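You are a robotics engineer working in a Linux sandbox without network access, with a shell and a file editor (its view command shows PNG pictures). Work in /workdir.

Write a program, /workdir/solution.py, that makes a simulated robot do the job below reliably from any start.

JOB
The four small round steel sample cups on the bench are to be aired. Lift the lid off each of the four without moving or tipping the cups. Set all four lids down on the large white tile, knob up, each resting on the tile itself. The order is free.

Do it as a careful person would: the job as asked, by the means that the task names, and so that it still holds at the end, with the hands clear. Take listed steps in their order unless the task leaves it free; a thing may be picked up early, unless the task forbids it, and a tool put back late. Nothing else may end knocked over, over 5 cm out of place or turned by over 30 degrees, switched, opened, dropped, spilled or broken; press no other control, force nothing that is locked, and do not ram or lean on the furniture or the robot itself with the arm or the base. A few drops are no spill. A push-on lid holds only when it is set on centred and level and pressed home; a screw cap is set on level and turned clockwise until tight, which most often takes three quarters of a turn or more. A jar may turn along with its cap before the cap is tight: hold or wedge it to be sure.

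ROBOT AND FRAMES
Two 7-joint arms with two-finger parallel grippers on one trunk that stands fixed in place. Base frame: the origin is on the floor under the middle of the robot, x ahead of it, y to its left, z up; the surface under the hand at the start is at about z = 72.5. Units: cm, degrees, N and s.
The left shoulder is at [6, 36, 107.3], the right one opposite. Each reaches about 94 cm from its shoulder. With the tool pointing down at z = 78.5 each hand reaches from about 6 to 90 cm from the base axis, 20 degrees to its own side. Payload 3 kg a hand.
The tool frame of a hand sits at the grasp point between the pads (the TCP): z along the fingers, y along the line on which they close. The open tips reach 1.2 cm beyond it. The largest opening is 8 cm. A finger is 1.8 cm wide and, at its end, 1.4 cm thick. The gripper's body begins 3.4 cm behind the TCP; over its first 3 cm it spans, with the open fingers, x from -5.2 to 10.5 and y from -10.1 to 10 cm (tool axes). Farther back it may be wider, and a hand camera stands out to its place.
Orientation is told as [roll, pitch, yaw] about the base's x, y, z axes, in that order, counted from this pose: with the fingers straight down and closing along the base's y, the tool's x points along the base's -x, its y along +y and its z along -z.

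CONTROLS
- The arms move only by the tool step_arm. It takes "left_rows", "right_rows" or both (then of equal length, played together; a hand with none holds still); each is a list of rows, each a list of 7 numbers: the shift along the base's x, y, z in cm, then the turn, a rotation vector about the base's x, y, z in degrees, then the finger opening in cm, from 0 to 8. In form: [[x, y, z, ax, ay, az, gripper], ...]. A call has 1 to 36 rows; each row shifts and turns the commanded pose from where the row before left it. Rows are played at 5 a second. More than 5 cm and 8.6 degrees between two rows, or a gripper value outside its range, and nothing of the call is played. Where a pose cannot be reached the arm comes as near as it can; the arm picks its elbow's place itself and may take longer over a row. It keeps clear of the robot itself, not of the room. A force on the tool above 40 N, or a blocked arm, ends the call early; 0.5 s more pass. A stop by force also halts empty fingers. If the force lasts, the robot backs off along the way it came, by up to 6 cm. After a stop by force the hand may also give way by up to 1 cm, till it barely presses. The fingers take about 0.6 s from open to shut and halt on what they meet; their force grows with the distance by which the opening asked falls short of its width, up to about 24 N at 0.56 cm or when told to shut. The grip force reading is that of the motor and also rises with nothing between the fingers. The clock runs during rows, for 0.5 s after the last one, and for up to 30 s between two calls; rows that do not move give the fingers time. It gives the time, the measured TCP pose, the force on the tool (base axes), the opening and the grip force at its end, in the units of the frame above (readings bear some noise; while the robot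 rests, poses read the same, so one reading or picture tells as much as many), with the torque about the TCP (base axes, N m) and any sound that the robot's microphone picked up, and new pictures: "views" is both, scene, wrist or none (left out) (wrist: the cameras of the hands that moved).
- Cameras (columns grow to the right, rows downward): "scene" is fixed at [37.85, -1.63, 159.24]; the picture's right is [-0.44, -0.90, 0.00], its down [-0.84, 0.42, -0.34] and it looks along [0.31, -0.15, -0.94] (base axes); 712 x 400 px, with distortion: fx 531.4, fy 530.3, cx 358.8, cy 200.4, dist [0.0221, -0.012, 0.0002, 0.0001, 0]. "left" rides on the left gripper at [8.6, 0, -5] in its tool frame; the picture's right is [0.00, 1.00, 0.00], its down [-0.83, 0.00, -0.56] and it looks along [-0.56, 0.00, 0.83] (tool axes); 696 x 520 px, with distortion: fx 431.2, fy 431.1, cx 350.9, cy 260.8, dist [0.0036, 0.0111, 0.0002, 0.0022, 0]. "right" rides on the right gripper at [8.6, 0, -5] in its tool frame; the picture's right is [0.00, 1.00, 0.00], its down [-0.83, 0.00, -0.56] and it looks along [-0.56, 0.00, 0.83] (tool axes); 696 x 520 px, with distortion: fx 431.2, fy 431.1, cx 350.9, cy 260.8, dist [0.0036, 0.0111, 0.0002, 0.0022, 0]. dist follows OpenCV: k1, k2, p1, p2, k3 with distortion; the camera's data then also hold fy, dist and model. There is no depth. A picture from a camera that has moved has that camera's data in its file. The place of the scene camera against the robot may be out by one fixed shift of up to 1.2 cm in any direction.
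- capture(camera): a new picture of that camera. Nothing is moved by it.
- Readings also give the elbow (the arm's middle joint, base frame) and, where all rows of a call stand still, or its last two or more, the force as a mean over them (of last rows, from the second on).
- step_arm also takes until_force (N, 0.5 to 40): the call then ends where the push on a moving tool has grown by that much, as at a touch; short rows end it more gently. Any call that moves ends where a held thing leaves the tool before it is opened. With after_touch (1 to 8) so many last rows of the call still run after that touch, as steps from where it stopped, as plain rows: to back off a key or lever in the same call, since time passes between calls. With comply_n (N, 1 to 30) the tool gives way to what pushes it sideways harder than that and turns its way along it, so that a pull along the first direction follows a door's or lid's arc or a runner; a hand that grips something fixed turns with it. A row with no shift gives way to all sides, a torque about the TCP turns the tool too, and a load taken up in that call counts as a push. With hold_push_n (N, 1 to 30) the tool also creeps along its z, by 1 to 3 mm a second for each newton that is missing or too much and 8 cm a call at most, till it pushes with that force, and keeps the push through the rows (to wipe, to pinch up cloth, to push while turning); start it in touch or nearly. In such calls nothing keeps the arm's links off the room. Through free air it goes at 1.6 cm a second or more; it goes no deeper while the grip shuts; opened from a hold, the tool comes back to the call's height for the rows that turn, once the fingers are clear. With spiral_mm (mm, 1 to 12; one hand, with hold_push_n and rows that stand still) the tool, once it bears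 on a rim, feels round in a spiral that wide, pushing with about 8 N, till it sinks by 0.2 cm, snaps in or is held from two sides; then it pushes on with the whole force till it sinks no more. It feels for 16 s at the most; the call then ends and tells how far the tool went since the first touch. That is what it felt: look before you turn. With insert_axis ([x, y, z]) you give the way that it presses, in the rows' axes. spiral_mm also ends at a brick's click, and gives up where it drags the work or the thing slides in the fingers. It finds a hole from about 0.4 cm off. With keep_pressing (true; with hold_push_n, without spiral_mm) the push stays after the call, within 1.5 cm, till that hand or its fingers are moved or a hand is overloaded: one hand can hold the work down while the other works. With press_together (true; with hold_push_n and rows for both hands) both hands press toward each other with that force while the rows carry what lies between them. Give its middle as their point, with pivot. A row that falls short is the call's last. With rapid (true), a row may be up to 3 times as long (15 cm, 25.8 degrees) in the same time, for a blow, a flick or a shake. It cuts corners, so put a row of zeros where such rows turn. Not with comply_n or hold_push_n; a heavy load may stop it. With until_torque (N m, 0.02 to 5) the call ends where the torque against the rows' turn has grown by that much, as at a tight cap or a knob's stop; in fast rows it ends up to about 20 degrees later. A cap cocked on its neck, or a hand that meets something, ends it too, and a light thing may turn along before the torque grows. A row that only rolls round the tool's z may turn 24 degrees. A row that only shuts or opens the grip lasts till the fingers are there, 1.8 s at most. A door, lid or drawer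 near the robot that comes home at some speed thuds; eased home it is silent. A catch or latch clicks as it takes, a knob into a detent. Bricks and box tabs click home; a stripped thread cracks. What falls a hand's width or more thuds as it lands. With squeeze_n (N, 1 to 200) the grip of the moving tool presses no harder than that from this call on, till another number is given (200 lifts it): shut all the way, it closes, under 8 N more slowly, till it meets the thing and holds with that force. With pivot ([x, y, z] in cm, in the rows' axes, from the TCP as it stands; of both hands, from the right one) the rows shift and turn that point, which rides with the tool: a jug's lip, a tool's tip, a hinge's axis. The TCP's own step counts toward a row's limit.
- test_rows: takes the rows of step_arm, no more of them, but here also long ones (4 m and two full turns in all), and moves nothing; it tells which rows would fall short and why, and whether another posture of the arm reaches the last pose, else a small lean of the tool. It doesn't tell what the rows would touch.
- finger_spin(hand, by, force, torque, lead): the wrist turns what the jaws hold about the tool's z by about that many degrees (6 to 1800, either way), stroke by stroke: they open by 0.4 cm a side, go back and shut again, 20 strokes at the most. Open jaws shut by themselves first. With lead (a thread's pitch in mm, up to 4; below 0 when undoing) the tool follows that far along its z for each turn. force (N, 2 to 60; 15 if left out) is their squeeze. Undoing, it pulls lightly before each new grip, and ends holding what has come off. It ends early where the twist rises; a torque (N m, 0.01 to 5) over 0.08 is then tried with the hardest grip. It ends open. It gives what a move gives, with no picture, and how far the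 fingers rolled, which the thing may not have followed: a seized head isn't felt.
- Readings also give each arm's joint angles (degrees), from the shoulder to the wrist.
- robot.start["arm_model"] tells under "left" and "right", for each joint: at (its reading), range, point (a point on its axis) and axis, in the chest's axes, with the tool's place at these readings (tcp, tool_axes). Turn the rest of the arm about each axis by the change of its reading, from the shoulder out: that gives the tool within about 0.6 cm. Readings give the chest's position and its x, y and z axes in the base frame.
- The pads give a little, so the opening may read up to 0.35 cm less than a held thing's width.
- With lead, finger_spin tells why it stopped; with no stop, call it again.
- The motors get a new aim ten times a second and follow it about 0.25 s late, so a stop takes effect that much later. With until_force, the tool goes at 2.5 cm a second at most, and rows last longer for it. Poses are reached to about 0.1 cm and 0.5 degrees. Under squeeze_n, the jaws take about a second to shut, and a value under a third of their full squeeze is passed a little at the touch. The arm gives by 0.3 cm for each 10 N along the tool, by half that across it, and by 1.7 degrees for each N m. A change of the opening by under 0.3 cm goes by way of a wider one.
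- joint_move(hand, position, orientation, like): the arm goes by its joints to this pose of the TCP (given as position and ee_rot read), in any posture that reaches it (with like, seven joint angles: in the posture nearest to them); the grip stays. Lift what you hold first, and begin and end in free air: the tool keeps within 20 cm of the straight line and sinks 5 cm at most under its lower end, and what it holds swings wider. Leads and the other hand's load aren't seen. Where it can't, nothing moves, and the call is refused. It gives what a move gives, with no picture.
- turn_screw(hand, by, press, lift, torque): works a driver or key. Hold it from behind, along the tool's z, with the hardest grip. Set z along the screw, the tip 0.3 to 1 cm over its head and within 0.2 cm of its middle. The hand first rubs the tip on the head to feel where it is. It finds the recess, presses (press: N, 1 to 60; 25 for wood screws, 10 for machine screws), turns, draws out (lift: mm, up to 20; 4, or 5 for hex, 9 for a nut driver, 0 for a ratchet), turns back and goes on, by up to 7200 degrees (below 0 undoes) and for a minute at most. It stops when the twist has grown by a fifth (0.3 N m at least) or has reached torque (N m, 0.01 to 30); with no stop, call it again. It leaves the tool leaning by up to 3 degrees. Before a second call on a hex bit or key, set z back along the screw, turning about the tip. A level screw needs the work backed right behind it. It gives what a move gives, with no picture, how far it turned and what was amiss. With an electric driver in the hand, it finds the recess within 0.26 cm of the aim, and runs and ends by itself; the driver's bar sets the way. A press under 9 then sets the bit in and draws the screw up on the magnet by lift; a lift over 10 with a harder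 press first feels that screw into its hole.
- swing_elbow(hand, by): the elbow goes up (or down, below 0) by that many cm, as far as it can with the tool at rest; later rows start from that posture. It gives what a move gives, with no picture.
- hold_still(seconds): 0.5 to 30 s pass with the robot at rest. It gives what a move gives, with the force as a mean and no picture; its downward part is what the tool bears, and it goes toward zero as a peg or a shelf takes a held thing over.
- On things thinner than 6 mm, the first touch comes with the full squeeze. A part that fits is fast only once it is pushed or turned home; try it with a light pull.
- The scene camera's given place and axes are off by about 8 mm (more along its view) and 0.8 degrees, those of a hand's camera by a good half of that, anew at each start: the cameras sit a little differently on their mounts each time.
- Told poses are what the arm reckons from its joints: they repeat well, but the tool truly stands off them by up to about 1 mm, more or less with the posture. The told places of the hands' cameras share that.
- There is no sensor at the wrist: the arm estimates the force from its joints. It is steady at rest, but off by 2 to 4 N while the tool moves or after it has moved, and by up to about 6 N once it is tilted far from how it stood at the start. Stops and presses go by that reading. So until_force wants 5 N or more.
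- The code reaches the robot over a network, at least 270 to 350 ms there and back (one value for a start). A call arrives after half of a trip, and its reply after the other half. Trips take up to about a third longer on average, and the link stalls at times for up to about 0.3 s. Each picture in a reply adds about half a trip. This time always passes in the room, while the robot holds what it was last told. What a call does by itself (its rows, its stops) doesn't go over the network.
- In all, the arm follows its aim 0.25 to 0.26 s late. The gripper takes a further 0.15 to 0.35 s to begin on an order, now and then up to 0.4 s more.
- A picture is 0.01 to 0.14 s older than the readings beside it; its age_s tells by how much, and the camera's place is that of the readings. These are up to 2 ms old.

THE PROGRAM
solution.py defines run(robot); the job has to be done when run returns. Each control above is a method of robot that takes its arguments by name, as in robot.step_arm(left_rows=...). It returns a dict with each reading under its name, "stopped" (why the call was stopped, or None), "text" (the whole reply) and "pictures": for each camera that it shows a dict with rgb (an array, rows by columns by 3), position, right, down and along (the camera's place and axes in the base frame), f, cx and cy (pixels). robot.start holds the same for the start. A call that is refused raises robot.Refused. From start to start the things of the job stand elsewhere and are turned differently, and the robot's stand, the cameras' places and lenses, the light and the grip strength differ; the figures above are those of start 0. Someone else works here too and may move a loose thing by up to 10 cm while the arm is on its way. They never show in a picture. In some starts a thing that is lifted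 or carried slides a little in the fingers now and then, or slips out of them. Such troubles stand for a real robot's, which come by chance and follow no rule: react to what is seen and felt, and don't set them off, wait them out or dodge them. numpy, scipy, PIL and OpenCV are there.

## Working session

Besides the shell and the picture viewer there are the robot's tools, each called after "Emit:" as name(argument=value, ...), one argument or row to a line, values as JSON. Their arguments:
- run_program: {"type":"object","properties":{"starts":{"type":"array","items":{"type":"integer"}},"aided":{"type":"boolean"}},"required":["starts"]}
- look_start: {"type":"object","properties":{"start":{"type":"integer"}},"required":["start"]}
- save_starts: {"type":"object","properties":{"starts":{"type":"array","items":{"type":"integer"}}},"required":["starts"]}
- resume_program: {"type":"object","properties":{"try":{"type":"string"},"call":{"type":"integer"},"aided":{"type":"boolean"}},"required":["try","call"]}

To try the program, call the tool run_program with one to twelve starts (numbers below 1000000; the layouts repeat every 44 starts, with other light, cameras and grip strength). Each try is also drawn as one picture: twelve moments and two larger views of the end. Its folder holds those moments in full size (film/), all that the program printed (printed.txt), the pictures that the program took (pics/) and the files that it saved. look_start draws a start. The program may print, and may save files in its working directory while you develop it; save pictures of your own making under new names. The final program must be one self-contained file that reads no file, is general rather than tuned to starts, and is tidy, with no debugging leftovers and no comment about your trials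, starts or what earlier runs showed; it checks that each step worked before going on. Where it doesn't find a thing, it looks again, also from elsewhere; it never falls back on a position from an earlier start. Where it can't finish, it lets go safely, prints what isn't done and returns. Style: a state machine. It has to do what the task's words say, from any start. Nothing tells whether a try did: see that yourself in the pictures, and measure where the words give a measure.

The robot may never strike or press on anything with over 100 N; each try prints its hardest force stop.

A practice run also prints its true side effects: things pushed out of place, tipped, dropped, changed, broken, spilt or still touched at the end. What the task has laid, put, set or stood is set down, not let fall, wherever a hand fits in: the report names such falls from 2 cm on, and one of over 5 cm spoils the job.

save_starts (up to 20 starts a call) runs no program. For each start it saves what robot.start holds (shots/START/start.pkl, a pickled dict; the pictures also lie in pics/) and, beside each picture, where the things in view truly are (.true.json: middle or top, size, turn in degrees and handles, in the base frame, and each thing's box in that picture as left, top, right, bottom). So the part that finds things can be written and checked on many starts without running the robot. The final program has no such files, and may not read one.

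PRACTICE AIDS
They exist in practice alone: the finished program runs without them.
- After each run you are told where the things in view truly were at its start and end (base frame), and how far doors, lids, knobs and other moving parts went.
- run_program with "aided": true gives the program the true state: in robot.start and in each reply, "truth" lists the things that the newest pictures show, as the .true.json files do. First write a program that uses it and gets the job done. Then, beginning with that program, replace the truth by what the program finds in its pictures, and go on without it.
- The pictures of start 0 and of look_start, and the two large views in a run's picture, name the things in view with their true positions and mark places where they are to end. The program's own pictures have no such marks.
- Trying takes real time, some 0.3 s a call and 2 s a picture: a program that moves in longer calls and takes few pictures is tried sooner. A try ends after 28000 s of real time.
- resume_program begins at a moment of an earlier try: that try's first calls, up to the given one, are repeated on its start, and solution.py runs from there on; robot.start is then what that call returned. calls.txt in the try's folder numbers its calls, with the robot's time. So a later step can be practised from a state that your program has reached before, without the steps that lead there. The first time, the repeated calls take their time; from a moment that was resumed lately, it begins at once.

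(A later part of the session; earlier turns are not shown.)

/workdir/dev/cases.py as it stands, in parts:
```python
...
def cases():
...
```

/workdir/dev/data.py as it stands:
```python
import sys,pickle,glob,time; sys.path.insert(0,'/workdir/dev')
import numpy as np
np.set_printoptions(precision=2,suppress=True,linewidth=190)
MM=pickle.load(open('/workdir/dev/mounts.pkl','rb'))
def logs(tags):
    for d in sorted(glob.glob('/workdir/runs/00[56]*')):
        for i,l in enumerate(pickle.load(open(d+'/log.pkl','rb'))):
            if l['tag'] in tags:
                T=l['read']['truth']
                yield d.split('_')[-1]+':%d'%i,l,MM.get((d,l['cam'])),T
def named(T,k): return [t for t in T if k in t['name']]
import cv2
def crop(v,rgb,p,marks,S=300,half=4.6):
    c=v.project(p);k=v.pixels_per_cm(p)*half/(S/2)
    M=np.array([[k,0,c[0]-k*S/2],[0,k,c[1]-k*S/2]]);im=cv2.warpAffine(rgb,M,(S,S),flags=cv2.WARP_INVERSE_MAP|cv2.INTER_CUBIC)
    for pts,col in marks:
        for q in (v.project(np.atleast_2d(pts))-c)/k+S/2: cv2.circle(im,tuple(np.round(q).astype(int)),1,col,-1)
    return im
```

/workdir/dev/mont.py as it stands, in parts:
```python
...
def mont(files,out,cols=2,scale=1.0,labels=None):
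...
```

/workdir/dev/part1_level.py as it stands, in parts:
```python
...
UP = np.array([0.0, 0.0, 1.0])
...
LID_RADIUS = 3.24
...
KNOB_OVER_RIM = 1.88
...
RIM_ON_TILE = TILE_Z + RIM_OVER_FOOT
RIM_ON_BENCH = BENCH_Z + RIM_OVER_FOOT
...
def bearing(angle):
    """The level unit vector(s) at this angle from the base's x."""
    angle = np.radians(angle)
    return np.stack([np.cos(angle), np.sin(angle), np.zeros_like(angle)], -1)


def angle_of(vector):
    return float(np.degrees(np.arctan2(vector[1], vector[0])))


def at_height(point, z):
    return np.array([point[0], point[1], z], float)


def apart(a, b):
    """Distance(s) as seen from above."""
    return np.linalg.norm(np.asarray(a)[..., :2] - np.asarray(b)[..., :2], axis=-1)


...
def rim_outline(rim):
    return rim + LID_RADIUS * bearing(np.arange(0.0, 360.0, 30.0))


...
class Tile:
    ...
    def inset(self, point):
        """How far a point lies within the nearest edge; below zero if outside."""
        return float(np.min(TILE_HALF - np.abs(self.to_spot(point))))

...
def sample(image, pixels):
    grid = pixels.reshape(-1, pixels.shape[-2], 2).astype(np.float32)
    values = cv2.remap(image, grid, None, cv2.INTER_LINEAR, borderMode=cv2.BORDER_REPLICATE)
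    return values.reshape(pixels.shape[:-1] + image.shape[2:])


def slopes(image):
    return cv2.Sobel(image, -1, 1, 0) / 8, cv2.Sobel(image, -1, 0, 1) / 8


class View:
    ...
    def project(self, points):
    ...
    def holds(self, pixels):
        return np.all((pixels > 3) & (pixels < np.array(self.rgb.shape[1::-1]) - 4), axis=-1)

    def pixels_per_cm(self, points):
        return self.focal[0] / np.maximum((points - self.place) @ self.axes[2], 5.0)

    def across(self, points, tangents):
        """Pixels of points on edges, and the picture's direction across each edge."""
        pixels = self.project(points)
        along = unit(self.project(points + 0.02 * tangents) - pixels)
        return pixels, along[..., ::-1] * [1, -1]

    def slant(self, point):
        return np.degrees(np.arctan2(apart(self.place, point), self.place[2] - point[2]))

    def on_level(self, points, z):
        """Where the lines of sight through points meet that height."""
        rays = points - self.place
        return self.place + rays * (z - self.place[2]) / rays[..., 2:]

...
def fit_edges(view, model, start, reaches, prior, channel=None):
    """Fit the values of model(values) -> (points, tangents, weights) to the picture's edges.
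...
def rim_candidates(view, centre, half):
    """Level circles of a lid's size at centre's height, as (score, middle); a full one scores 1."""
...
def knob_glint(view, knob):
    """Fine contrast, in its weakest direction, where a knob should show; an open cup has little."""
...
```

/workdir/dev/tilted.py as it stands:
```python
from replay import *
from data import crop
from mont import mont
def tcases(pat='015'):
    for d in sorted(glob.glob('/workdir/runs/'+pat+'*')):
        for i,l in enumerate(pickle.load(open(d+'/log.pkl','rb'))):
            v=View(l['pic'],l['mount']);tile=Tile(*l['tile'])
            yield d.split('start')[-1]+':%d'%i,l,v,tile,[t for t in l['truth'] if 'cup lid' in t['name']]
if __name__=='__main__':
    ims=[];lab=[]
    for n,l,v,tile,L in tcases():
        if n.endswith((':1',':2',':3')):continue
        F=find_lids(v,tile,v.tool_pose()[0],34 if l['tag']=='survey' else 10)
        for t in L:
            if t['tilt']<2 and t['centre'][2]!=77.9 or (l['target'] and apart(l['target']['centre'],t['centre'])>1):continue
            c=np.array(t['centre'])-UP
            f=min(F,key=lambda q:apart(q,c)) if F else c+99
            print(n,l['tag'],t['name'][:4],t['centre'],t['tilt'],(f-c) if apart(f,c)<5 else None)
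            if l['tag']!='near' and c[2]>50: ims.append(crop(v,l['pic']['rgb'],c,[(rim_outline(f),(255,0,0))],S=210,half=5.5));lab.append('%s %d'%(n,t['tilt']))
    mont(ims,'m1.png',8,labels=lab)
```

View /workdir/dev/m1.png

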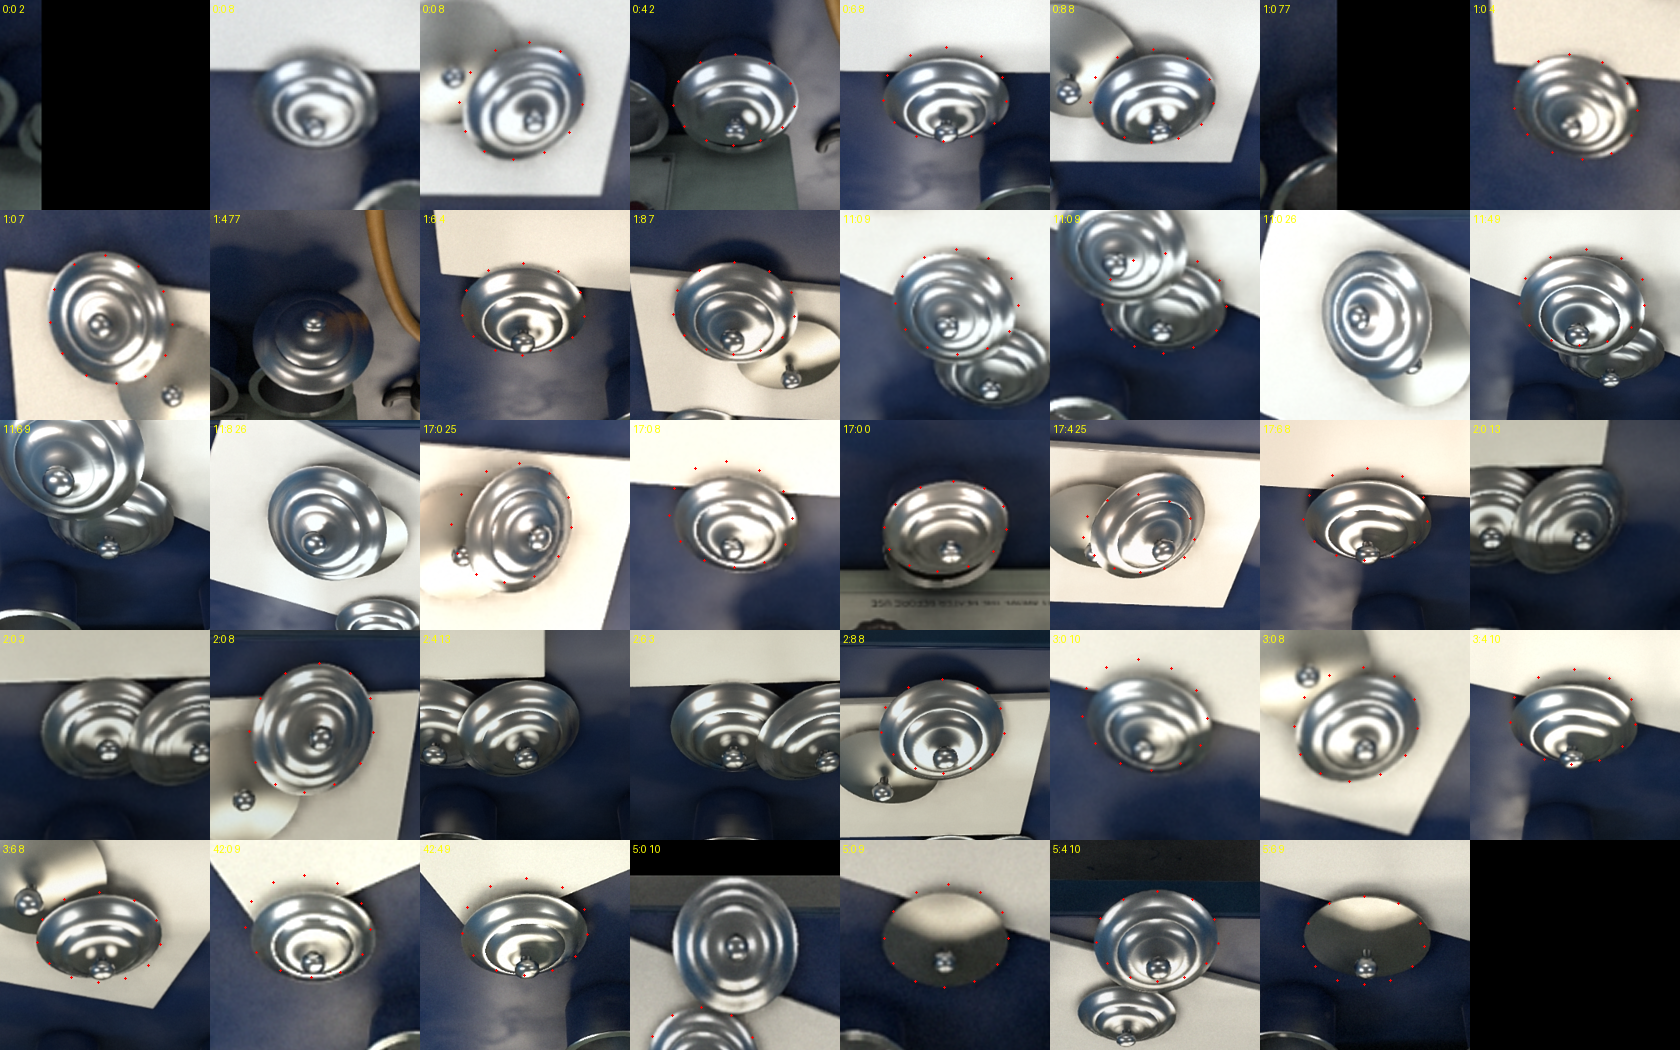

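```bash
cd /workdir/dev && cp part1.py part1_level.py && cp part2.py part2_level.py && cat > lidv.py <<'EOF'
from tilted import *
from dataclasses import dataclass,field
FOOT_RADIUS=2.3
@dataclass(eq=False)
class Lid:
    place: np.ndarray
    lean: tuple = (0.0,0.0)
    @property
    def tilt(self): return float(np.hypot(*self.lean))
    @property
    def axes(self): return Rotation.from_rotvec([*self.lean,0],degrees=True).as_matrix().T
    @property
    def rim(self): return self.place+FOOT_RADIUS*np.sin(np.radians(self.tilt))*UP
    @property
    def knob(self): return self.rim+KNOB_OVER_RIM*self.axes[2]
    def outline(self,angles=np.arange(0.,360.,6.)):
        axes=self.axes
        return self.rim+LID_RADIUS*bearing(angles)@axes,bearing(angles+90)@axes
LEANS=[(x,y) for x in range(-28,29,4) for y in range(-28,29,4) if np.hypot(x,y)<30]
def tensor(view):
    if not hasattr(view,'T'):
        gx,gy=slopes(view.tone); e=np.sum(gx*gx+gy*gy,2)
        view.T=np.dstack([np.sum(gx*gx-gy*gy,2),np.sum(2*gx*gy,2)])/(e+FLOOR**2)[...,None]
    return view.T
FLOOR=0.5;PEN=0.004
def search(view,guess,reach,leans):
    steps=np.arange(-reach,reach+.01,0.06)*view.pixels_per_cm(guess)
    shifts=np.dstack(np.meshgrid(steps,steps)).reshape(-1,1,2)
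    best=[]
    for lean in leans:
        lid=Lid(guess,lean); lid.place=at_height(view.on_level(guess,lid.rim[2]),guess[2])
        px,nr=view.across(*lid.outline()); tw=2*np.arctan2(nr[:,1],nr[:,0])
        s=sample(tensor(view),px+shifts).reshape(len(shifts),-1)@np.c_[np.cos(tw),np.sin(tw)].ravel().astype(np.float32)/len(tw)
        best.append((s.max()-PEN*lid.tilt,lid,shifts[s.argmax(),0]))
    s,lid,sh=max(best,key=lambda e:e[0])
    moved=lid.rim+sh@view.axes[:2]/view.pixels_per_cm(lid.rim)
    return Lid(at_height(view.on_level(moved,lid.rim[2]),guess[2]),lid.lean),s
def refine(view,lid,slack):
    turn=np.arange(-180.,180.,4.); turn=turn[np.abs(turn)<=(180 if view.slant(lid.rim)<45 else 110)]
    ang=angle_of(view.place-lid.rim)+turn; start=np.r_[lid.place[:2],lid.lean]
    mk=lambda v:Lid(at_height(v,lid.place[2]),tuple(v[2:]))
    v,b=fit_edges(view,lambda v:(*mk(v).outline(ang),1.0),start,(.18,.1),lambda v:(v-start)/[1,1,slack,slack])
    return mk(v),b[np.abs(turn)<=90].mean()
if __name__=='__main__':
    import time,part1
    part1.MIN_RIM_SCORE=.2
    ims=[];lab=[]
    for n,l,v,tile,L in tcases():
        for t in L:
            if t['tilt']<3 or t['tilt']>40 or (l['target'] and apart(l['target']['centre'],t['centre'])>1):continue
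            c=np.array(t['centre'])-UP
            if not v.holds(v.project(rim_outline(c))).all() or n.endswith((':1',':2')):continue
            z=RIM_ON_TILE if tile.inset(c)>0 else RIM_ON_BENCH
            cand=[e for e in rim_candidates(v,v.on_level(c,z),6) if apart(e[1],v.on_level(c,z))<2]
            s0,g=max(cand,key=lambda e:e[0]) if cand else (0,v.on_level(c,z))
            t0=time.time();a,s=search(v,g,1.2,LEANS);dt=time.time()-t0;b,bo=refine(v,a,5)
            print(n,l['tag'],t['tilt'],'seed %.2f off %.1f score %.2f'%(s0,apart(g,v.on_level(c,z)),s),a.lean,a.rim+a.axes[2]-t['centre'],'|',np.array(b.lean).round(),b.rim+b.axes[2]-t['centre'],'%.2f glint %.3f'%(bo,knob_glint(v,b.knob)),b.knob,'%.2fs'%dt)
            if l['tag']!='survey': ims.append(crop(v,l['pic']['rgb'],c,[(b.outline()[0][::2],(255,0,0)),(b.knob,(255,0,0))],S=220,half=4.5));lab.append('%s %d'%(n,t['tilt']))
    mont(ims,'m1.png',8,labels=lab)
EOF
python lidv.py
```

```text
0:0 survey 8 seed 0.59 off 0.6 score 0.51 (4, 8) [-0.26  0.08  0.12] | [6. 5.] [-0.3   0.05  0.09] 0.80 glint 0.035 [ 65.88 -31.24  74.96] 0.54s
0:0 survey 8 seed 0.73 off 0.5 score 0.67 (-16, -4) [-0.43  0.19  0.38] | [-14.  -4.] [-0.42  0.2   0.32] 0.91 glint 0.034 [ 57.73 -20.29  75.77] 0.57s
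0:3 survey 8 seed 0.63 off 0.6 score 0.57 (8, 8) [-0.35  0.02  0.2 ] | [11.  8.] [-0.35 -0.02  0.27] 0.98 glint 0.040 [ 65.87 -31.39  75.13] 0.50s
0:3 survey 8 seed 0.76 off 0.3 score 0.72 (-8, 4) [0.24 0.04 0.12] | [-9.  4.] [0.11 0.09 0.15] 0.71 glint 0.047 [ 58.37 -20.48  75.62] 0.50s
0:6 aim 8 seed 0.59 off 0.3 score 0.51 (0, 8) [0.08 0.03 0.08] | [0. 8.] [0.06 0.03 0.07] 0.84 glint 0.079 [ 66.28 -31.18  74.94] 0.40s
0:7 near 8 seed 0.51 off 0.5 score 0.41 (0, 4) [ 0.04  0.1  -0.07] | [0. 7.] [0.07 0.06 0.03] 0.98 glint 0.071 [ 66.28 -31.15  74.9 ] 0.42s
0:8 aim 8 seed 0.76 off 0.1 score 0.71 (-8, 4) [-0.05  0.11  0.12] | [-7.  3.] [0.01 0.07 0.06] 0.78 glint 0.084 [ 58.25 -20.52  75.53] 0.50s
0:9 near 8 seed 0.56 off 0.4 score 0.47 (-8, 0) [-0.46  0.14  0.08] | [-9. -3.] [-0.41  0.23  0.12] 0.38 glint 0.078 [ 57.75 -20.33  75.59] 0.62s
1:0 survey 4 seed 0.51 off 0.2 score 0.52 (0, 8) [-0.03  0.1   0.18] | [2. 9.] [-0.02  0.12  0.23] 0.80 glint 0.065 [ 60.62 -34.41  74.99] 0.56s
1:0 survey 7 seed 0.73 off 0.3 score 0.77 (12, -8) [ 0.02 -0.05  0.31] | [12. -7.] [ 0.05 -0.07  0.31] 0.93 glint 0.047 [ 47.04 -32.25  75.76] 0.51s
1:3 survey 4 seed 0.61 off 0.7 score 0.58 (0, 0) [ 0.23 -0.02 -0.13] | [-1.  2.] [ 0.25  0.03 -0.04] 0.98 glint 0.068 [ 60.78 -34.45  74.74] 0.53s
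1:6 aim 4 seed 0.59 off 0.1 score 0.53 (0, 4) [ 0.12 -0.09  0.03] | [0. 4.] [ 0.14 -0.11  0.05] 0.82 glint 0.089 [ 60.71 -34.61  74.82] 0.47s
1:7 near 4 seed 0.47 off 0.1 score 0.48 (0, 0) [ 0.19 -0.15 -0.13] | [-0.  1.] [ 0.13 -0.13 -0.07] 0.73 glint 0.084 [ 60.65 -34.62  74.71] 0.43s
1:8 aim 7 seed 0.76 off 0.1 score 0.76 (4, -4) [ 0.17 -0.1  -0.01] | [ 4. -5.] [ 0.13 -0.07  0.04] 0.87 glint 0.081 [ 47.14 -32.14  75.51] 0.49s
1:9 near 7 seed 0.56 off 0.3 score 0.62 (4, -4) [ 0.24 -0.07 -0.01] | [ 4. -5.] [ 0.08 -0.06  0.02] 0.93 glint 0.079 [ 47.11 -32.12  75.5 ] 0.58s
11:0 survey 9 seed 0.58 off 1.2 score 0.52 (4, 4) [-0.84  0.52 -0.11] | [6. 5.] [-0.88  0.56 -0.03] 0.91 glint 0.041 [ 65.1  -23.52  75.54] 0.44s
11:0 survey 9 seed 0.54 off 1.2 score 0.40 (4, 4) [-0.82  0.41 -0.11] | [5. 5.] [-0.79  0.41 -0.04] 0.78 glint 0.048 [ 69.49 -21.58  74.94] 0.50s
11:0 survey 26 seed 0.65 off 1.1 score 0.67 (24, -16) [-0.25  0.04  0.06] | [ 22. -15.] [-0.2   0.07 -0.  ] 0.91 glint 0.050 [ 53.87 -29.15  76.08] 0.51s
11:3 survey 9 seed 0.55 off 1.2 score 0.50 (0, 0) [-0.44  0.77 -0.33] | [-1.  1.] [-0.43  0.86 -0.26] 0.80 glint 0.045 [ 65.48 -23.12  75.32] 0.47s
11:3 survey 9 seed 0.50 off 1.2 score 0.41 (12, 0) [-0.97  0.35  0.13] | [14.  1.] [-1.01  0.3   0.21] 0.67 glint 0.043 [ 69.22 -21.82  75.16] 0.45s
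11:3 survey 26 seed 0.57 off 1.2 score 0.67 (24, -16) [-0.27  0.04  0.06] | [ 23. -17.] [-0.27  0.09  0.05] 0.93 glint 0.051 [ 53.78 -29.15  76.12] 0.53s
11:4 aim 9 seed 0.58 off 1.1 score 0.50 (-4, -4) [-0.55  0.22 -0.11] | [-6. -3.] [-0.6   0.26 -0.06] 0.67 glint 0.086 [ 65.25 -23.65  75.51] 0.57s
11:5 near 9 seed 0.53 off 1.2 score 0.34 (4, 0) [ 0.32  0.02 -0.17] | [ 8. -2.] [ 0.11 -0.01  0.  ] 0.44 glint 0.066 [ 65.98 -24.14  75.57] 0.53s
11:6 aim 9 seed 0.48 off 0.8 score 0.30 (4, 4) [-0.57  0.29 -0.11] | [4. 4.] [-0.5   0.3  -0.09] 0.60 glint 0.078 [ 69.76 -21.67  74.89] 0.51s
11:7 near 9 seed 0.41 off 0.8 score 0.27 (4, 4) [-0.47  0.3  -0.11] | [2. 2.] [-0.32  0.33 -0.22] 0.51 glint 0.074 [ 69.91 -21.6   74.76] 0.51s
11:8 aim 26 seed 0.59 off 1.3 score 0.65 (20, -20) [-0.26  0.12  0.04] | [ 20. -17.] [-0.14  0.15 -0.03] 0.89 glint 0.085 [ 53.91 -29.04  76.06] 0.50s
11:9 near 26 seed 0.43 off 1.5 score 0.48 (20, -8) [ 0.51  0.32 -0.16] | [19. -9.] [ 0.36  0.25 -0.17] 0.38 glint 0.074 [ 54.53 -28.94  75.95] 0.57s
17:0 survey 25 seed 0.62 off 0.7 score 0.59 (-24, -8) [ 0.19  0.12 -0.04] | [-22.  -9.] [ 0.2   0.13 -0.09] 0.96 glint 0.064 [56.17  0.46 76.01] 0.49s
17:0 survey 8 seed 0.55 off 0.5 score 0.49 (-8, 8) [-0.24  0.31  0.2 ] | [-7. 10.] [-0.21  0.35  0.23] 0.84 glint 0.051 [ 67.23 -12.64  75.09] 0.39s
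17:3 survey 8 seed 0.62 off 0.2 score 0.54 (8, 8) [-0.31  0.07  0.2 ] | [10.  9.] [-0.29  0.07  0.28] 0.91 glint 0.052 [ 67.14 -13.19  75.13] 0.54s
17:4 aim 25 seed 0.56 off 0.9 score 0.62 (-24, -12) [0.07 0.15 0.  ] | [-22.  -8.] [ 0.21  0.11 -0.1 ] 0.93 glint 0.079 [56.2   0.44 76.01] 0.63s
17:5 near 25 seed 0.49 off 2.0 score 0.57 (-24, -12) [-0.34  0.35  0.  ] | [-28. -15.] [-0.39  0.34  0.13] 0.42 glint 0.065 [55.49  0.75 76.18] 0.48s
17:6 aim 8 seed 0.61 off 0.3 score 0.50 (0, 12) [0.07 0.12 0.23] | [-0. 10.] [0.05 0.12 0.17] 0.73 glint 0.089 [ 67.51 -12.98  75.04] 0.50s
17:7 near 8 seed 0.59 off 0.2 score 0.46 (0, 8) [0.07 0.15 0.08] | [1. 7.] [0.11 0.14 0.04] 0.89 glint 0.080 [ 67.51 -12.97  74.91] 0.59s
2:0 survey 13 seed 0.32 off 1.1 score 0.41 (-20, 0) [-0.54 -0.19  0.3 ] | [-19.  -1.] [-0.54 -0.21  0.25] 0.89 glint 0.070 [58.15 -3.33 75.28] 0.52s
2:0 survey 3 seed 0.48 off 0.3 score 0.50 (0, 0) [-0.29 -0.13 -0.13] | [-1.  2.] [-0.25 -0.13 -0.04] 0.76 glint 0.082 [58.58 -8.02 74.74] 0.44s
2:0 survey 8 seed 0.73 off 0.2 score 0.76 (-8, -4) [-0.19 -0.03  0.12] | [-10.  -7.] [-0.32 -0.04  0.21] 0.96 glint 0.064 [43.88 -8.29 75.67] 0.50s
2:3 survey 13 seed 0.32 off 0.6 score 0.41 (-12, 0) [-0.15 -0.13  0.03] | [-12.  -1.] [-0.2  -0.19  0.04] 0.87 glint 0.082 [58.49 -3.4  75.1 ] 0.51s
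2:3 survey 3 seed 0.46 off 0.4 score 0.50 (0, 0) [-0.19 -0.21 -0.13] | [-1.  3.] [-0.17 -0.16 -0.01] 0.82 glint 0.090 [58.67 -8.04 74.77] 0.56s
2:4 aim 13 seed 0.41 off 0.0 score 0.51 (-12, 0) [-0.04 -0.08  0.03] | [-12.  -0.] [-0.09 -0.09  0.04] 0.96 glint 0.102 [58.61 -3.3  75.1 ] 0.48s
2:5 near 13 seed 0.29 off 0.3 score 0.36 (-8, -4) [ 0.35 -0.11 -0.08] | [-12.  -3.] [-0.02 -0.07  0.06] 0.91 glint 0.085 [58.62 -3.28 75.12] 0.57s
2:6 aim 3 seed 0.45 off 0.2 score 0.40 (0, 4) [-0.03 -0.09  0.03] | [-1.  3.] [-0.06 -0.09 -0.01] 0.76 glint 0.100 [58.78 -7.98 74.77] 0.66s
2:7 near 3 seed 0.31 off 0.3 score 0.35 (0, 4) [-0.07 -0.03  0.03] | [-0.  5.] [-0.17 -0.03  0.08] 0.60 glint 0.095 [58.71 -7.93 74.86] 0.56s
2:8 aim 8 seed 0.77 off 0.2 score 0.76 (-4, -4) [ 0.03 -0.08 -0.01] | [-6. -5.] [-0.08 -0.07  0.06] 0.91 glint 0.091 [44.15 -8.38 75.53] 0.51s
2:9 near 8 seed 0.51 off 0.1 score 0.58 (-4, -4) [ 0.09 -0.11 -0.01] | [-6. -5.] [-0.06 -0.06  0.06] 0.91 glint 0.060 [44.17 -8.37 75.53] 0.49s
3:0 survey 10 seed 0.57 off 1.0 score 0.45 (0, 8) [-0.69 -0.02 -0.02] | [2. 9.] [-0.65 -0.08  0.02] 0.80 glint 0.056 [ 66.08 -25.61  74.99] 0.51s
3:0 survey 8 seed 0.72 off 0.5 score 0.78 (-4, 8) [-0.1  -0.4   0.12] | [-4.  9.] [-0.13 -0.42  0.14] 0.87 glint 0.057 [ 63.41 -10.76  75.61] 0.46s
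3:3 survey 10 seed 0.61 off 1.0 score 0.46 (8, 8) [-0.76 -0.13  0.1 ] | [11.  8.] [-0.72 -0.18  0.18] 0.89 glint 0.051 [ 65.99 -25.85  75.13] 0.49s
3:3 survey 8 seed 0.73 off 0.6 score 0.71 (-4, 8) [-0.03 -0.28  0.12] | [-4.  7.] [-0.07 -0.32  0.09] 0.91 glint 0.057 [ 63.44 -10.66  75.56] 0.43s
3:4 aim 10 seed 0.59 off 1.1 score 0.39 (4, 12) [-0.42 -0.33  0.15] | [ 4. 11.] [-0.35 -0.21  0.11] 0.73 glint 0.097 [ 66.42 -25.77  75.07] 0.48s
3:5 near 10 seed 0.62 off 0.9 score 0.31 (4, 4) [-0.34 -0.26 -0.11] | [7. 9.] [-0.56 -0.4   0.09] 0.42 glint 0.058 [ 66.17 -26.    75.05] 0.45s
3:6 aim 8 seed 0.74 off 0.5 score 0.72 (-4, 8) [-0.12 -0.25  0.12] | [-5.  6.] [-0.16 -0.23  0.08] 0.98 glint 0.073 [ 63.34 -10.55  75.55] 0.47s
3:7 near 8 seed 0.63 off 0.6 score 0.50 (-8, 0) [-0.68 -0.01  0.08] | [-9.  2.] [-0.78  0.06  0.12] 0.38 glint 0.071 [ 62.66 -10.21  75.59] 0.49s
42:0 survey 9 seed 0.58 off 1.1 score 0.55 (4, 4) [-0.61 -0.13 -0.11] | [2. 6.] [-0.64 -0.17 -0.07] 0.98 glint 0.050 [ 64.66 -21.9   74.91] 0.46s
42:3 survey 9 seed 0.58 off 0.7 score 0.55 (-4, 4) [-0.2   0.01 -0.11] | [-3.  7.] [-0.2  -0.02 -0.05] 0.82 glint 0.063 [ 65.1  -21.68  74.93] 0.46s
42:4 aim 9 seed 0.53 off 0.6 score 0.44 (0, 12) [-0.44 -0.15  0.13] | [-1. 12.] [-0.42 -0.11  0.12] 0.64 glint 0.092 [ 64.96 -21.8   75.08] 0.47s
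42:5 near 9 seed 0.47 off 0.7 score 0.35 (-4, 12) [-0.25 -0.16  0.15] | [-5.  9.] [-0.11  0.02  0.04] 0.73 glint 0.066 [ 65.22 -21.61  75.01] 0.50s
5:0 survey 9 seed 0.75 off 0.4 score 0.67 (4, 8) [-0.04 -0.12  0.02] | [3. 8.] [-0.05 -0.08 -0.01] 0.96 glint 0.072 [60.16  6.57 74.96] 0.42s
5:3 survey 9 seed 0.75 off 0.3 score 0.65 (0, 0) [-0.23  0.02 -0.33] | [ 1. -1.] [-0.28 -0.   -0.27] 0.89 glint 0.055 [59.81  6.68 74.71] 0.45s
5:4 aim 10 seed 0.64 off 0.2 score 0.72 (-4, -4) [ 0.05  0.1  -0.11] | [-4. -5.] [ 0.01  0.11 -0.07] 0.98 glint 0.097 [41.34  3.47 74.9 ] 0.49s
5:5 near 10 seed 0.53 off 1.5 score 0.52 (0, 0) [ 1.65 -0.32 -0.33] | [-0.  0.] [ 1.75 -0.45 -0.32] 0.40 glint 0.060 [43.15  2.85 74.66] 0.50s
5:6 aim 9 seed 0.74 off 0.5 score 0.53 (4, 8) [-0.    0.02  0.02] | [3. 8.] [-0.02  0.04 -0.01] 0.98 glint 0.100 [60.2   6.7  74.96] 0.42s
5:7 near 9 seed 0.49 off 0.7 score 0.35 (4, 8) [0.04 0.11 0.02] | [3. 7.] [ 0.    0.03 -0.04] 0.80 glint 0.091 [60.2   6.68 74.93] 0.42s
```

View /workdir/dev/m1.png

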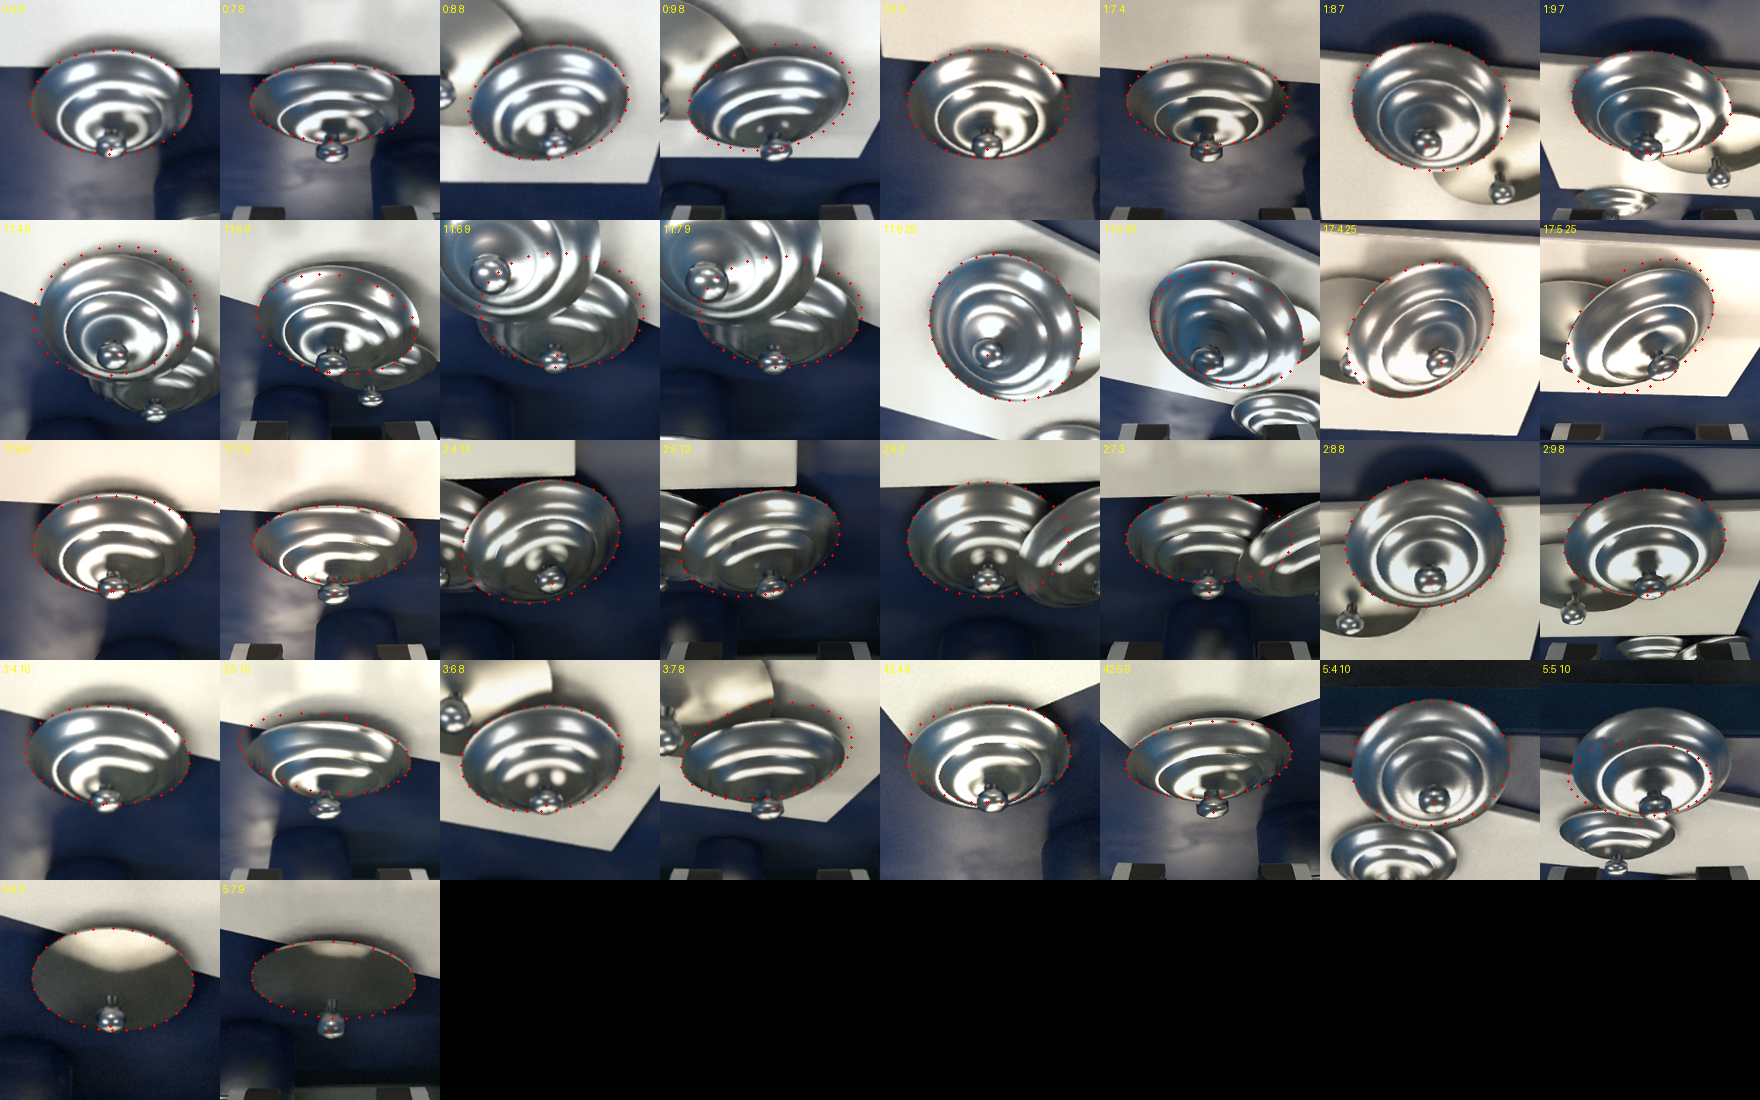

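```bash
cd /workdir/dev && cat > t14.py <<'EOF'
import lidv,part1,time
from lidv import *
from multiprocessing import Pool
part1.MIN_RIM_SCORE=.2
L5=[(x,y) for x in range(-25,26,5) for y in range(-25,26,5) if np.hypot(x,y)<30]
def job(a):
    lidv.FLOOR,lidv.PEN=a;E={'survey':[],'aim':[],'near':[]};prev=None
    for n,l,v,tile,L in tcases():
        for t in L:
            if t['tilt']<3 or t['tilt']>40 or (l['target'] and apart(l['target']['centre'],t['centre'])>1):continue
            c=np.array(t['centre'])-UP
            if not v.holds(v.project(rim_outline(c))).all() or n.endswith((':1',':2')):continue
            z=RIM_ON_TILE if tile.inset(c)>0 else RIM_ON_BENCH
            if l['tag']=='near':
                a1,s=search(v,v.on_level(prev.rim,z),.5,[prev.lean])
            else:
                cand=[e for e in rim_candidates(v,v.on_level(c,z),6) if apart(e[1],v.on_level(c,z))<2]
                s0,g=max(cand,key=lambda e:e[0]);a1,s=search(v,g,1.2,L5)
            b,bo=refine(v,a1,5);prev=b
            e=b.rim+b.axes[2]-t['centre'];E[l['tag']].append([abs(e[0]),abs(e[1]),abs(e[2]),abs(b.tilt-t['tilt']),s,bo])
    return '\n'.join('%s %s mean %s max %s min %s'%(a,k,np.mean(x,0),np.max(x,0)[:4],np.min(x,0)[4:]) for k,x in E.items())
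with Pool(2) as P:
    for r in P.imap(job,[(.5,.004),(1,.003),(1.5,.002),(2.5,.001),(1,.001),(1.5,0.0005)]):print(r)
EOF
time python t14.py
```

```text
(0.5, 0.004) survey mean [0.36 0.19 0.14 3.1  0.57 0.86] max [0.96 0.86 0.31 7.64] min [0.39 0.62]
(0.5, 0.004) aim mean [0.16 0.1  0.07 1.6  0.54 0.81] max [0.49 0.3  0.21 6.  ] min [0.28 0.58]
(0.5, 0.004) near mean [0.13 0.13 0.05 1.5  0.48 0.78] max [0.71 0.33 0.21 5.97] min [0.25 0.49]
(1, 0.003) survey mean [0.3  0.23 0.16 3.61 0.41 0.85] max [ 0.77  1.29  0.58 17.03] min [0.26 0.62]
(1, 0.003) aim mean [0.15 0.09 0.08 1.77 0.4  0.82] max [0.61 0.23 0.21 6.  ] min [0.17 0.58]
(1, 0.003) near mean [0.16 0.1  0.07 1.94 0.33 0.77] max [0.87 0.18 0.28 7.29] min [0.1  0.49]
(1.5, 0.002) survey mean [0.36 0.37 0.24 5.92 0.31 0.82] max [ 1.4   2.33  0.81 24.18] min [0.17 0.44]
(1.5, 0.002) aim mean [0.2  0.24 0.1  2.39 0.3  0.77] max [ 0.92  1.5   0.51 13.29] min [0.13 0.4 ]
(1.5, 0.002) near mean [0.25 0.25 0.1  2.76 0.24 0.73] max [ 1.57  1.37  0.48 12.42] min [0.09 0.33]
(2.5, 0.001) survey mean [0.38 0.5  0.32 8.32 0.2  0.76] max [ 1.48  2.28  0.81 24.18] min [0.1  0.24]
(2.5, 0.001) aim mean [0.31 0.28 0.14 3.43 0.2  0.76] max [ 2.16  1.5   0.67 20.29] min [0.08 0.36]
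(2.5, 0.001) near mean [0.37 0.29 0.14 3.82 0.15 0.72] max [ 2.12  1.37  0.66 19.95] min [0.05 0.33]
(1, 0.001) survey mean [0.36 0.3  0.23 5.68 0.43 0.84] max [ 1.4   1.29  0.81 24.18] min [0.29 0.44]
(1, 0.001) aim mean [0.24 0.21 0.09 2.37 0.42 0.79] max [ 2.19  1.5   0.67 20.3 ] min [0.21 0.33]
(1, 0.001) near mean [0.27 0.22 0.09 2.51 0.35 0.75] max [ 2.23  1.32  0.62 18.54] min [0.17 0.36]
(1.5, 0.0005) survey mean [0.38 0.47 0.31 8.   0.34 0.77] max [ 1.48  2.33  0.81 24.18] min [0.2  0.24]
(1.5, 0.0005) aim mean [0.31 0.28 0.14 3.38 0.32 0.76] max [ 2.16  1.5   0.67 20.29] min [0.17 0.36]
(1.5, 0.0005) near mean [0.37 0.31 0.14 3.91 0.26 0.75] max [ 2.17  1.37  0.68 20.83] min [0.11 0.33]
real	0m52.281s
user	1m42.044s
sys	0m0.885s
```

```bash
cd /workdir/dev && cat > t15.py <<'EOF'
import lidv,part1,time
from lidv import *
from cases import cases
from collections import defaultdict
from multiprocessing import Pool
part1.MIN_RIM_SCORE=.2
L5=[(x,y) for x in range(-25,26,5) for y in range(-25,26,5) if np.hypot(x,y)<30]
def search(view,guess,reach,leans,K,PEN,NK):
    if not hasattr(view,'T'):
        gx,gy=slopes(view.tone); e=np.sum(gx*gx+gy*gy,2)+1e-6
        view.T=np.dstack([np.sum(gx*gx-gy*gy,2),np.sum(2*gx*gy,2)])*(np.tanh(np.sqrt(e)/K)/e)[...,None]
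    k=view.pixels_per_cm(guess);steps=np.arange(-reach,reach+.01,0.08)*k
    shifts=np.dstack(np.meshgrid(steps,steps)).reshape(-1,1,2).astype(np.float32)
    ring=bearing(np.arange(NK)*360/max(NK,1))[:,:2]
    best=[]
    for lean in leans:
        lid=Lid(guess,lean); lid.place=at_height(view.on_level(guess,lid.rim[2]),guess[2])
        px,nr=view.across(*lid.outline()); px=np.r_[px,view.project(lid.knob)+ring*.55*view.pixels_per_cm(lid.knob)];nr=np.r_[nr,ring]
        tw=2*np.arctan2(nr[:,1],nr[:,0])
        s=sample(view.T,px.astype(np.float32)+shifts).reshape(len(shifts),-1)@np.c_[np.cos(tw),np.sin(tw)].ravel().astype(np.float32)/len(tw)
        best.append((s.max()-PEN*lid.tilt,lid,shifts[s.argmax(),0]))
    s,lid,sh=max(best,key=lambda e:e[0])
    moved=lid.rim+sh@view.axes[:2]/view.pixels_per_cm(lid.rim)
    return Lid(at_height(view.on_level(moved,lid.rim[2]),guess[2]),lid.lean),s
def job(a):
    E=defaultdict(list);prev=None
    for n,l,v,tile,L in tcases():
        for t in L:
            if t['tilt']<3 or t['tilt']>40 or (l['target'] and apart(l['target']['centre'],t['centre'])>1) or t['centre'][0]==70.2:continue
            c=np.array(t['centre'])-UP
            if not v.holds(v.project(rim_outline(c))).all() or n.endswith((':1',':2')):continue
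            z=RIM_ON_TILE if tile.inset(c)>0 else RIM_ON_BENCH
            if l['tag']=='near':
                a1,s=search(v,v.on_level(prev.rim,z),.48,[prev.lean],*a)
            else:
                cand=[e for e in rim_candidates(v,v.on_level(c,z),6) if apart(e[1],v.on_level(c,z))<2]
                s0,g=max(cand,key=lambda e:e[0]);a1,s=search(v,g,1.2,L5,*a)
            b,bo=refine(v,a1,5);prev=b
            e=b.rim+b.axes[2]-t['centre'];E['T',l['tag']].append([abs(e[0]),abs(e[1]),abs(e[2]),abs(b.tilt-t['tilt']),s,bo])
    for key,v,c,B,p in cases():
        cand=[e for e in rim_candidates(v,c,6) if apart(e[1],c)<1.5]
        near=key[0] in('near','placed')
        g=c+[.12,-.1,0] if near else max(cand,key=lambda e:e[0])[1]
        free=key[1]=='tile'
        a1,s=search(v,g,.48 if near else 1.2,L5 if free and not near else [(0,0)],*a);b,bo=refine(v,a1,5 if a1.tilt else .01)
        e=B@(b.rim+b.axes[2]-c-UP);E[key[:2]].append([abs(e[0]),abs(e[1]),abs(e[2]),b.tilt,s,bo])
    return '\n'.join('%s %s mean %s max %s min %s'%(a,' '.join(k),np.mean(x,0),np.max(x,0)[:4],np.min(x,0)[4:]) for k,x in E.items())
if __name__=='__main__':
  with Pool(2) as P:
    for r in P.imap(job,[(1,.004,0),(1,.003,20),(1.5,.003,20),(.6,.004,20)]):print(r)
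EOF
time python t15.py
```

```text
(1, 0.004, 0) T survey mean [0.3  0.18 0.13 2.9  0.57 0.87] max [0.69 0.84 0.32 7.57] min [0.4  0.71]
(1, 0.004, 0) T aim mean [0.16 0.1  0.06 1.05 0.55 0.83] max [0.64 0.38 0.12 3.48] min [0.38 0.47]
(1, 0.004, 0) T near mean [0.12 0.11 0.06 1.5  0.48 0.79] max [0.6  0.35 0.26 5.8 ] min [0.25 0.44]
(1, 0.004, 0) over cup mean [0.14 0.17 0.   0.   0.79 0.97] max [0.48 0.52 0.   0.  ] min [0.59 0.8 ]
(1, 0.004, 0) look cup mean [0.09 0.07 0.   0.   0.68 0.93] max [0.24 0.3  0.   0.  ] min [0.5  0.76]
(1, 0.004, 0) near cup mean [0.08 0.08 0.   0.   0.48 0.89] max [0.24 0.25 0.   0.  ] min [0.32 0.73]
(1, 0.004, 0) placed tile mean [0.1  0.08 0.   0.   0.72 0.86] max [0.29 0.23 0.   0.  ] min [0.59 0.58]
(1, 0.004, 0) over tile mean [0.23 0.2  0.2  5.39 0.71 0.87] max [ 1.08  0.7   0.98 28.49] min [0.51 0.67]
(1, 0.003, 20) T survey mean [0.26 0.21 0.12 2.4  0.53 0.84] max [0.7  0.99 0.32 8.54] min [0.39 0.64]
(1, 0.003, 20) T aim mean [0.14 0.09 0.08 1.74 0.48 0.83] max [0.47 0.23 0.19 5.56] min [0.34 0.64]
(1, 0.003, 20) T near mean [0.08 0.1  0.05 1.36 0.38 0.79] max [0.16 0.24 0.19 5.36] min [0.21 0.47]
(1, 0.003, 20) over cup mean [0.14 0.17 0.   0.   0.73 0.96] max [0.48 0.52 0.   0.  ] min [0.58 0.8 ]
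(1, 0.003, 20) look cup mean [0.09 0.07 0.   0.   0.55 0.93] max [0.24 0.3  0.   0.  ] min [0.39 0.76]
(1, 0.003, 20) near cup mean [0.08 0.08 0.   0.   0.38 0.89] max [0.24 0.25 0.   0.  ] min [0.24 0.73]
(1, 0.003, 20) placed tile mean [0.1  0.08 0.   0.   0.6  0.86] max [0.38 0.23 0.   0.  ] min [0.49 0.58]
(1, 0.003, 20) over tile mean [0.17 0.18 0.13 3.47 0.63 0.83] max [ 0.49  0.66  0.89 25.49] min [0.47 0.38]
(1.5, 0.003, 20) T survey mean [0.27 0.21 0.12 2.38 0.44 0.85] max [0.7  0.99 0.32 8.54] min [0.31 0.62]
(1.5, 0.003, 20) T aim mean [0.14 0.09 0.08 1.67 0.4  0.83] max [0.47 0.23 0.22 6.12] min [0.25 0.64]
(1.5, 0.003, 20) T near mean [0.1  0.09 0.06 1.54 0.32 0.79] max [0.26 0.24 0.22 6.17] min [0.16 0.47]
(1.5, 0.003, 20) over cup mean [0.14 0.17 0.   0.   0.62 0.96] max [0.48 0.52 0.   0.  ] min [0.49 0.8 ]
(1.5, 0.003, 20) look cup mean [0.09 0.07 0.   0.   0.46 0.93] max [0.24 0.3  0.   0.  ] min [0.32 0.76]
(1.5, 0.003, 20) near cup mean [0.08 0.08 0.   0.   0.31 0.89] max [0.24 0.25 0.   0.  ] min [0.19 0.73]
(1.5, 0.003, 20) placed tile mean [0.11 0.08 0.   0.   0.52 0.86] max [0.38 0.23 0.   0.  ] min [0.41 0.58]
(1.5, 0.003, 20) over tile mean [0.17 0.17 0.11 2.82 0.53 0.83] max [ 0.49  0.66  0.89 25.49] min [0.36 0.38]
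(0.6, 0.004, 20) T survey mean [0.24 0.21 0.1  2.15 0.6  0.83] max [0.71 1.13 0.28 7.69] min [0.46 0.64]
(0.6, 0.004, 20) T aim mean [0.16 0.11 0.09 2.17 0.56 0.8 ] max [0.47 0.24 0.22 6.78] min [0.42 0.49]
(0.6, 0.004, 20) T near mean [0.15 0.09 0.05 1.08 0.43 0.76] max [0.62 0.23 0.14 4.09] min [0.26 0.42]
(0.6, 0.004, 20) over cup mean [0.14 0.17 0.   0.   0.81 0.96] max [0.48 0.52 0.   0.  ] min [0.66 0.8 ]
(0.6, 0.004, 20) look cup mean [0.09 0.07 0.   0.   0.65 0.94] max [0.24 0.3  0.   0.  ] min [0.48 0.76]
(0.6, 0.004, 20) near cup mean [0.08 0.08 0.   0.   0.46 0.89] max [0.24 0.25 0.   0.  ] min [0.3  0.73]
(0.6, 0.004, 20) placed tile mean [0.11 0.08 0.   0.   0.68 0.86] max [0.38 0.23 0.   0.  ] min [0.57 0.58]
(0.6, 0.004, 20) over tile mean [0.18 0.19 0.14 3.59 0.71 0.83] max [ 0.61  0.7   0.67 18.23] min [0.58 0.36]
real	2m18.485s
user	4m11.422s
sys	0m5.709s
```

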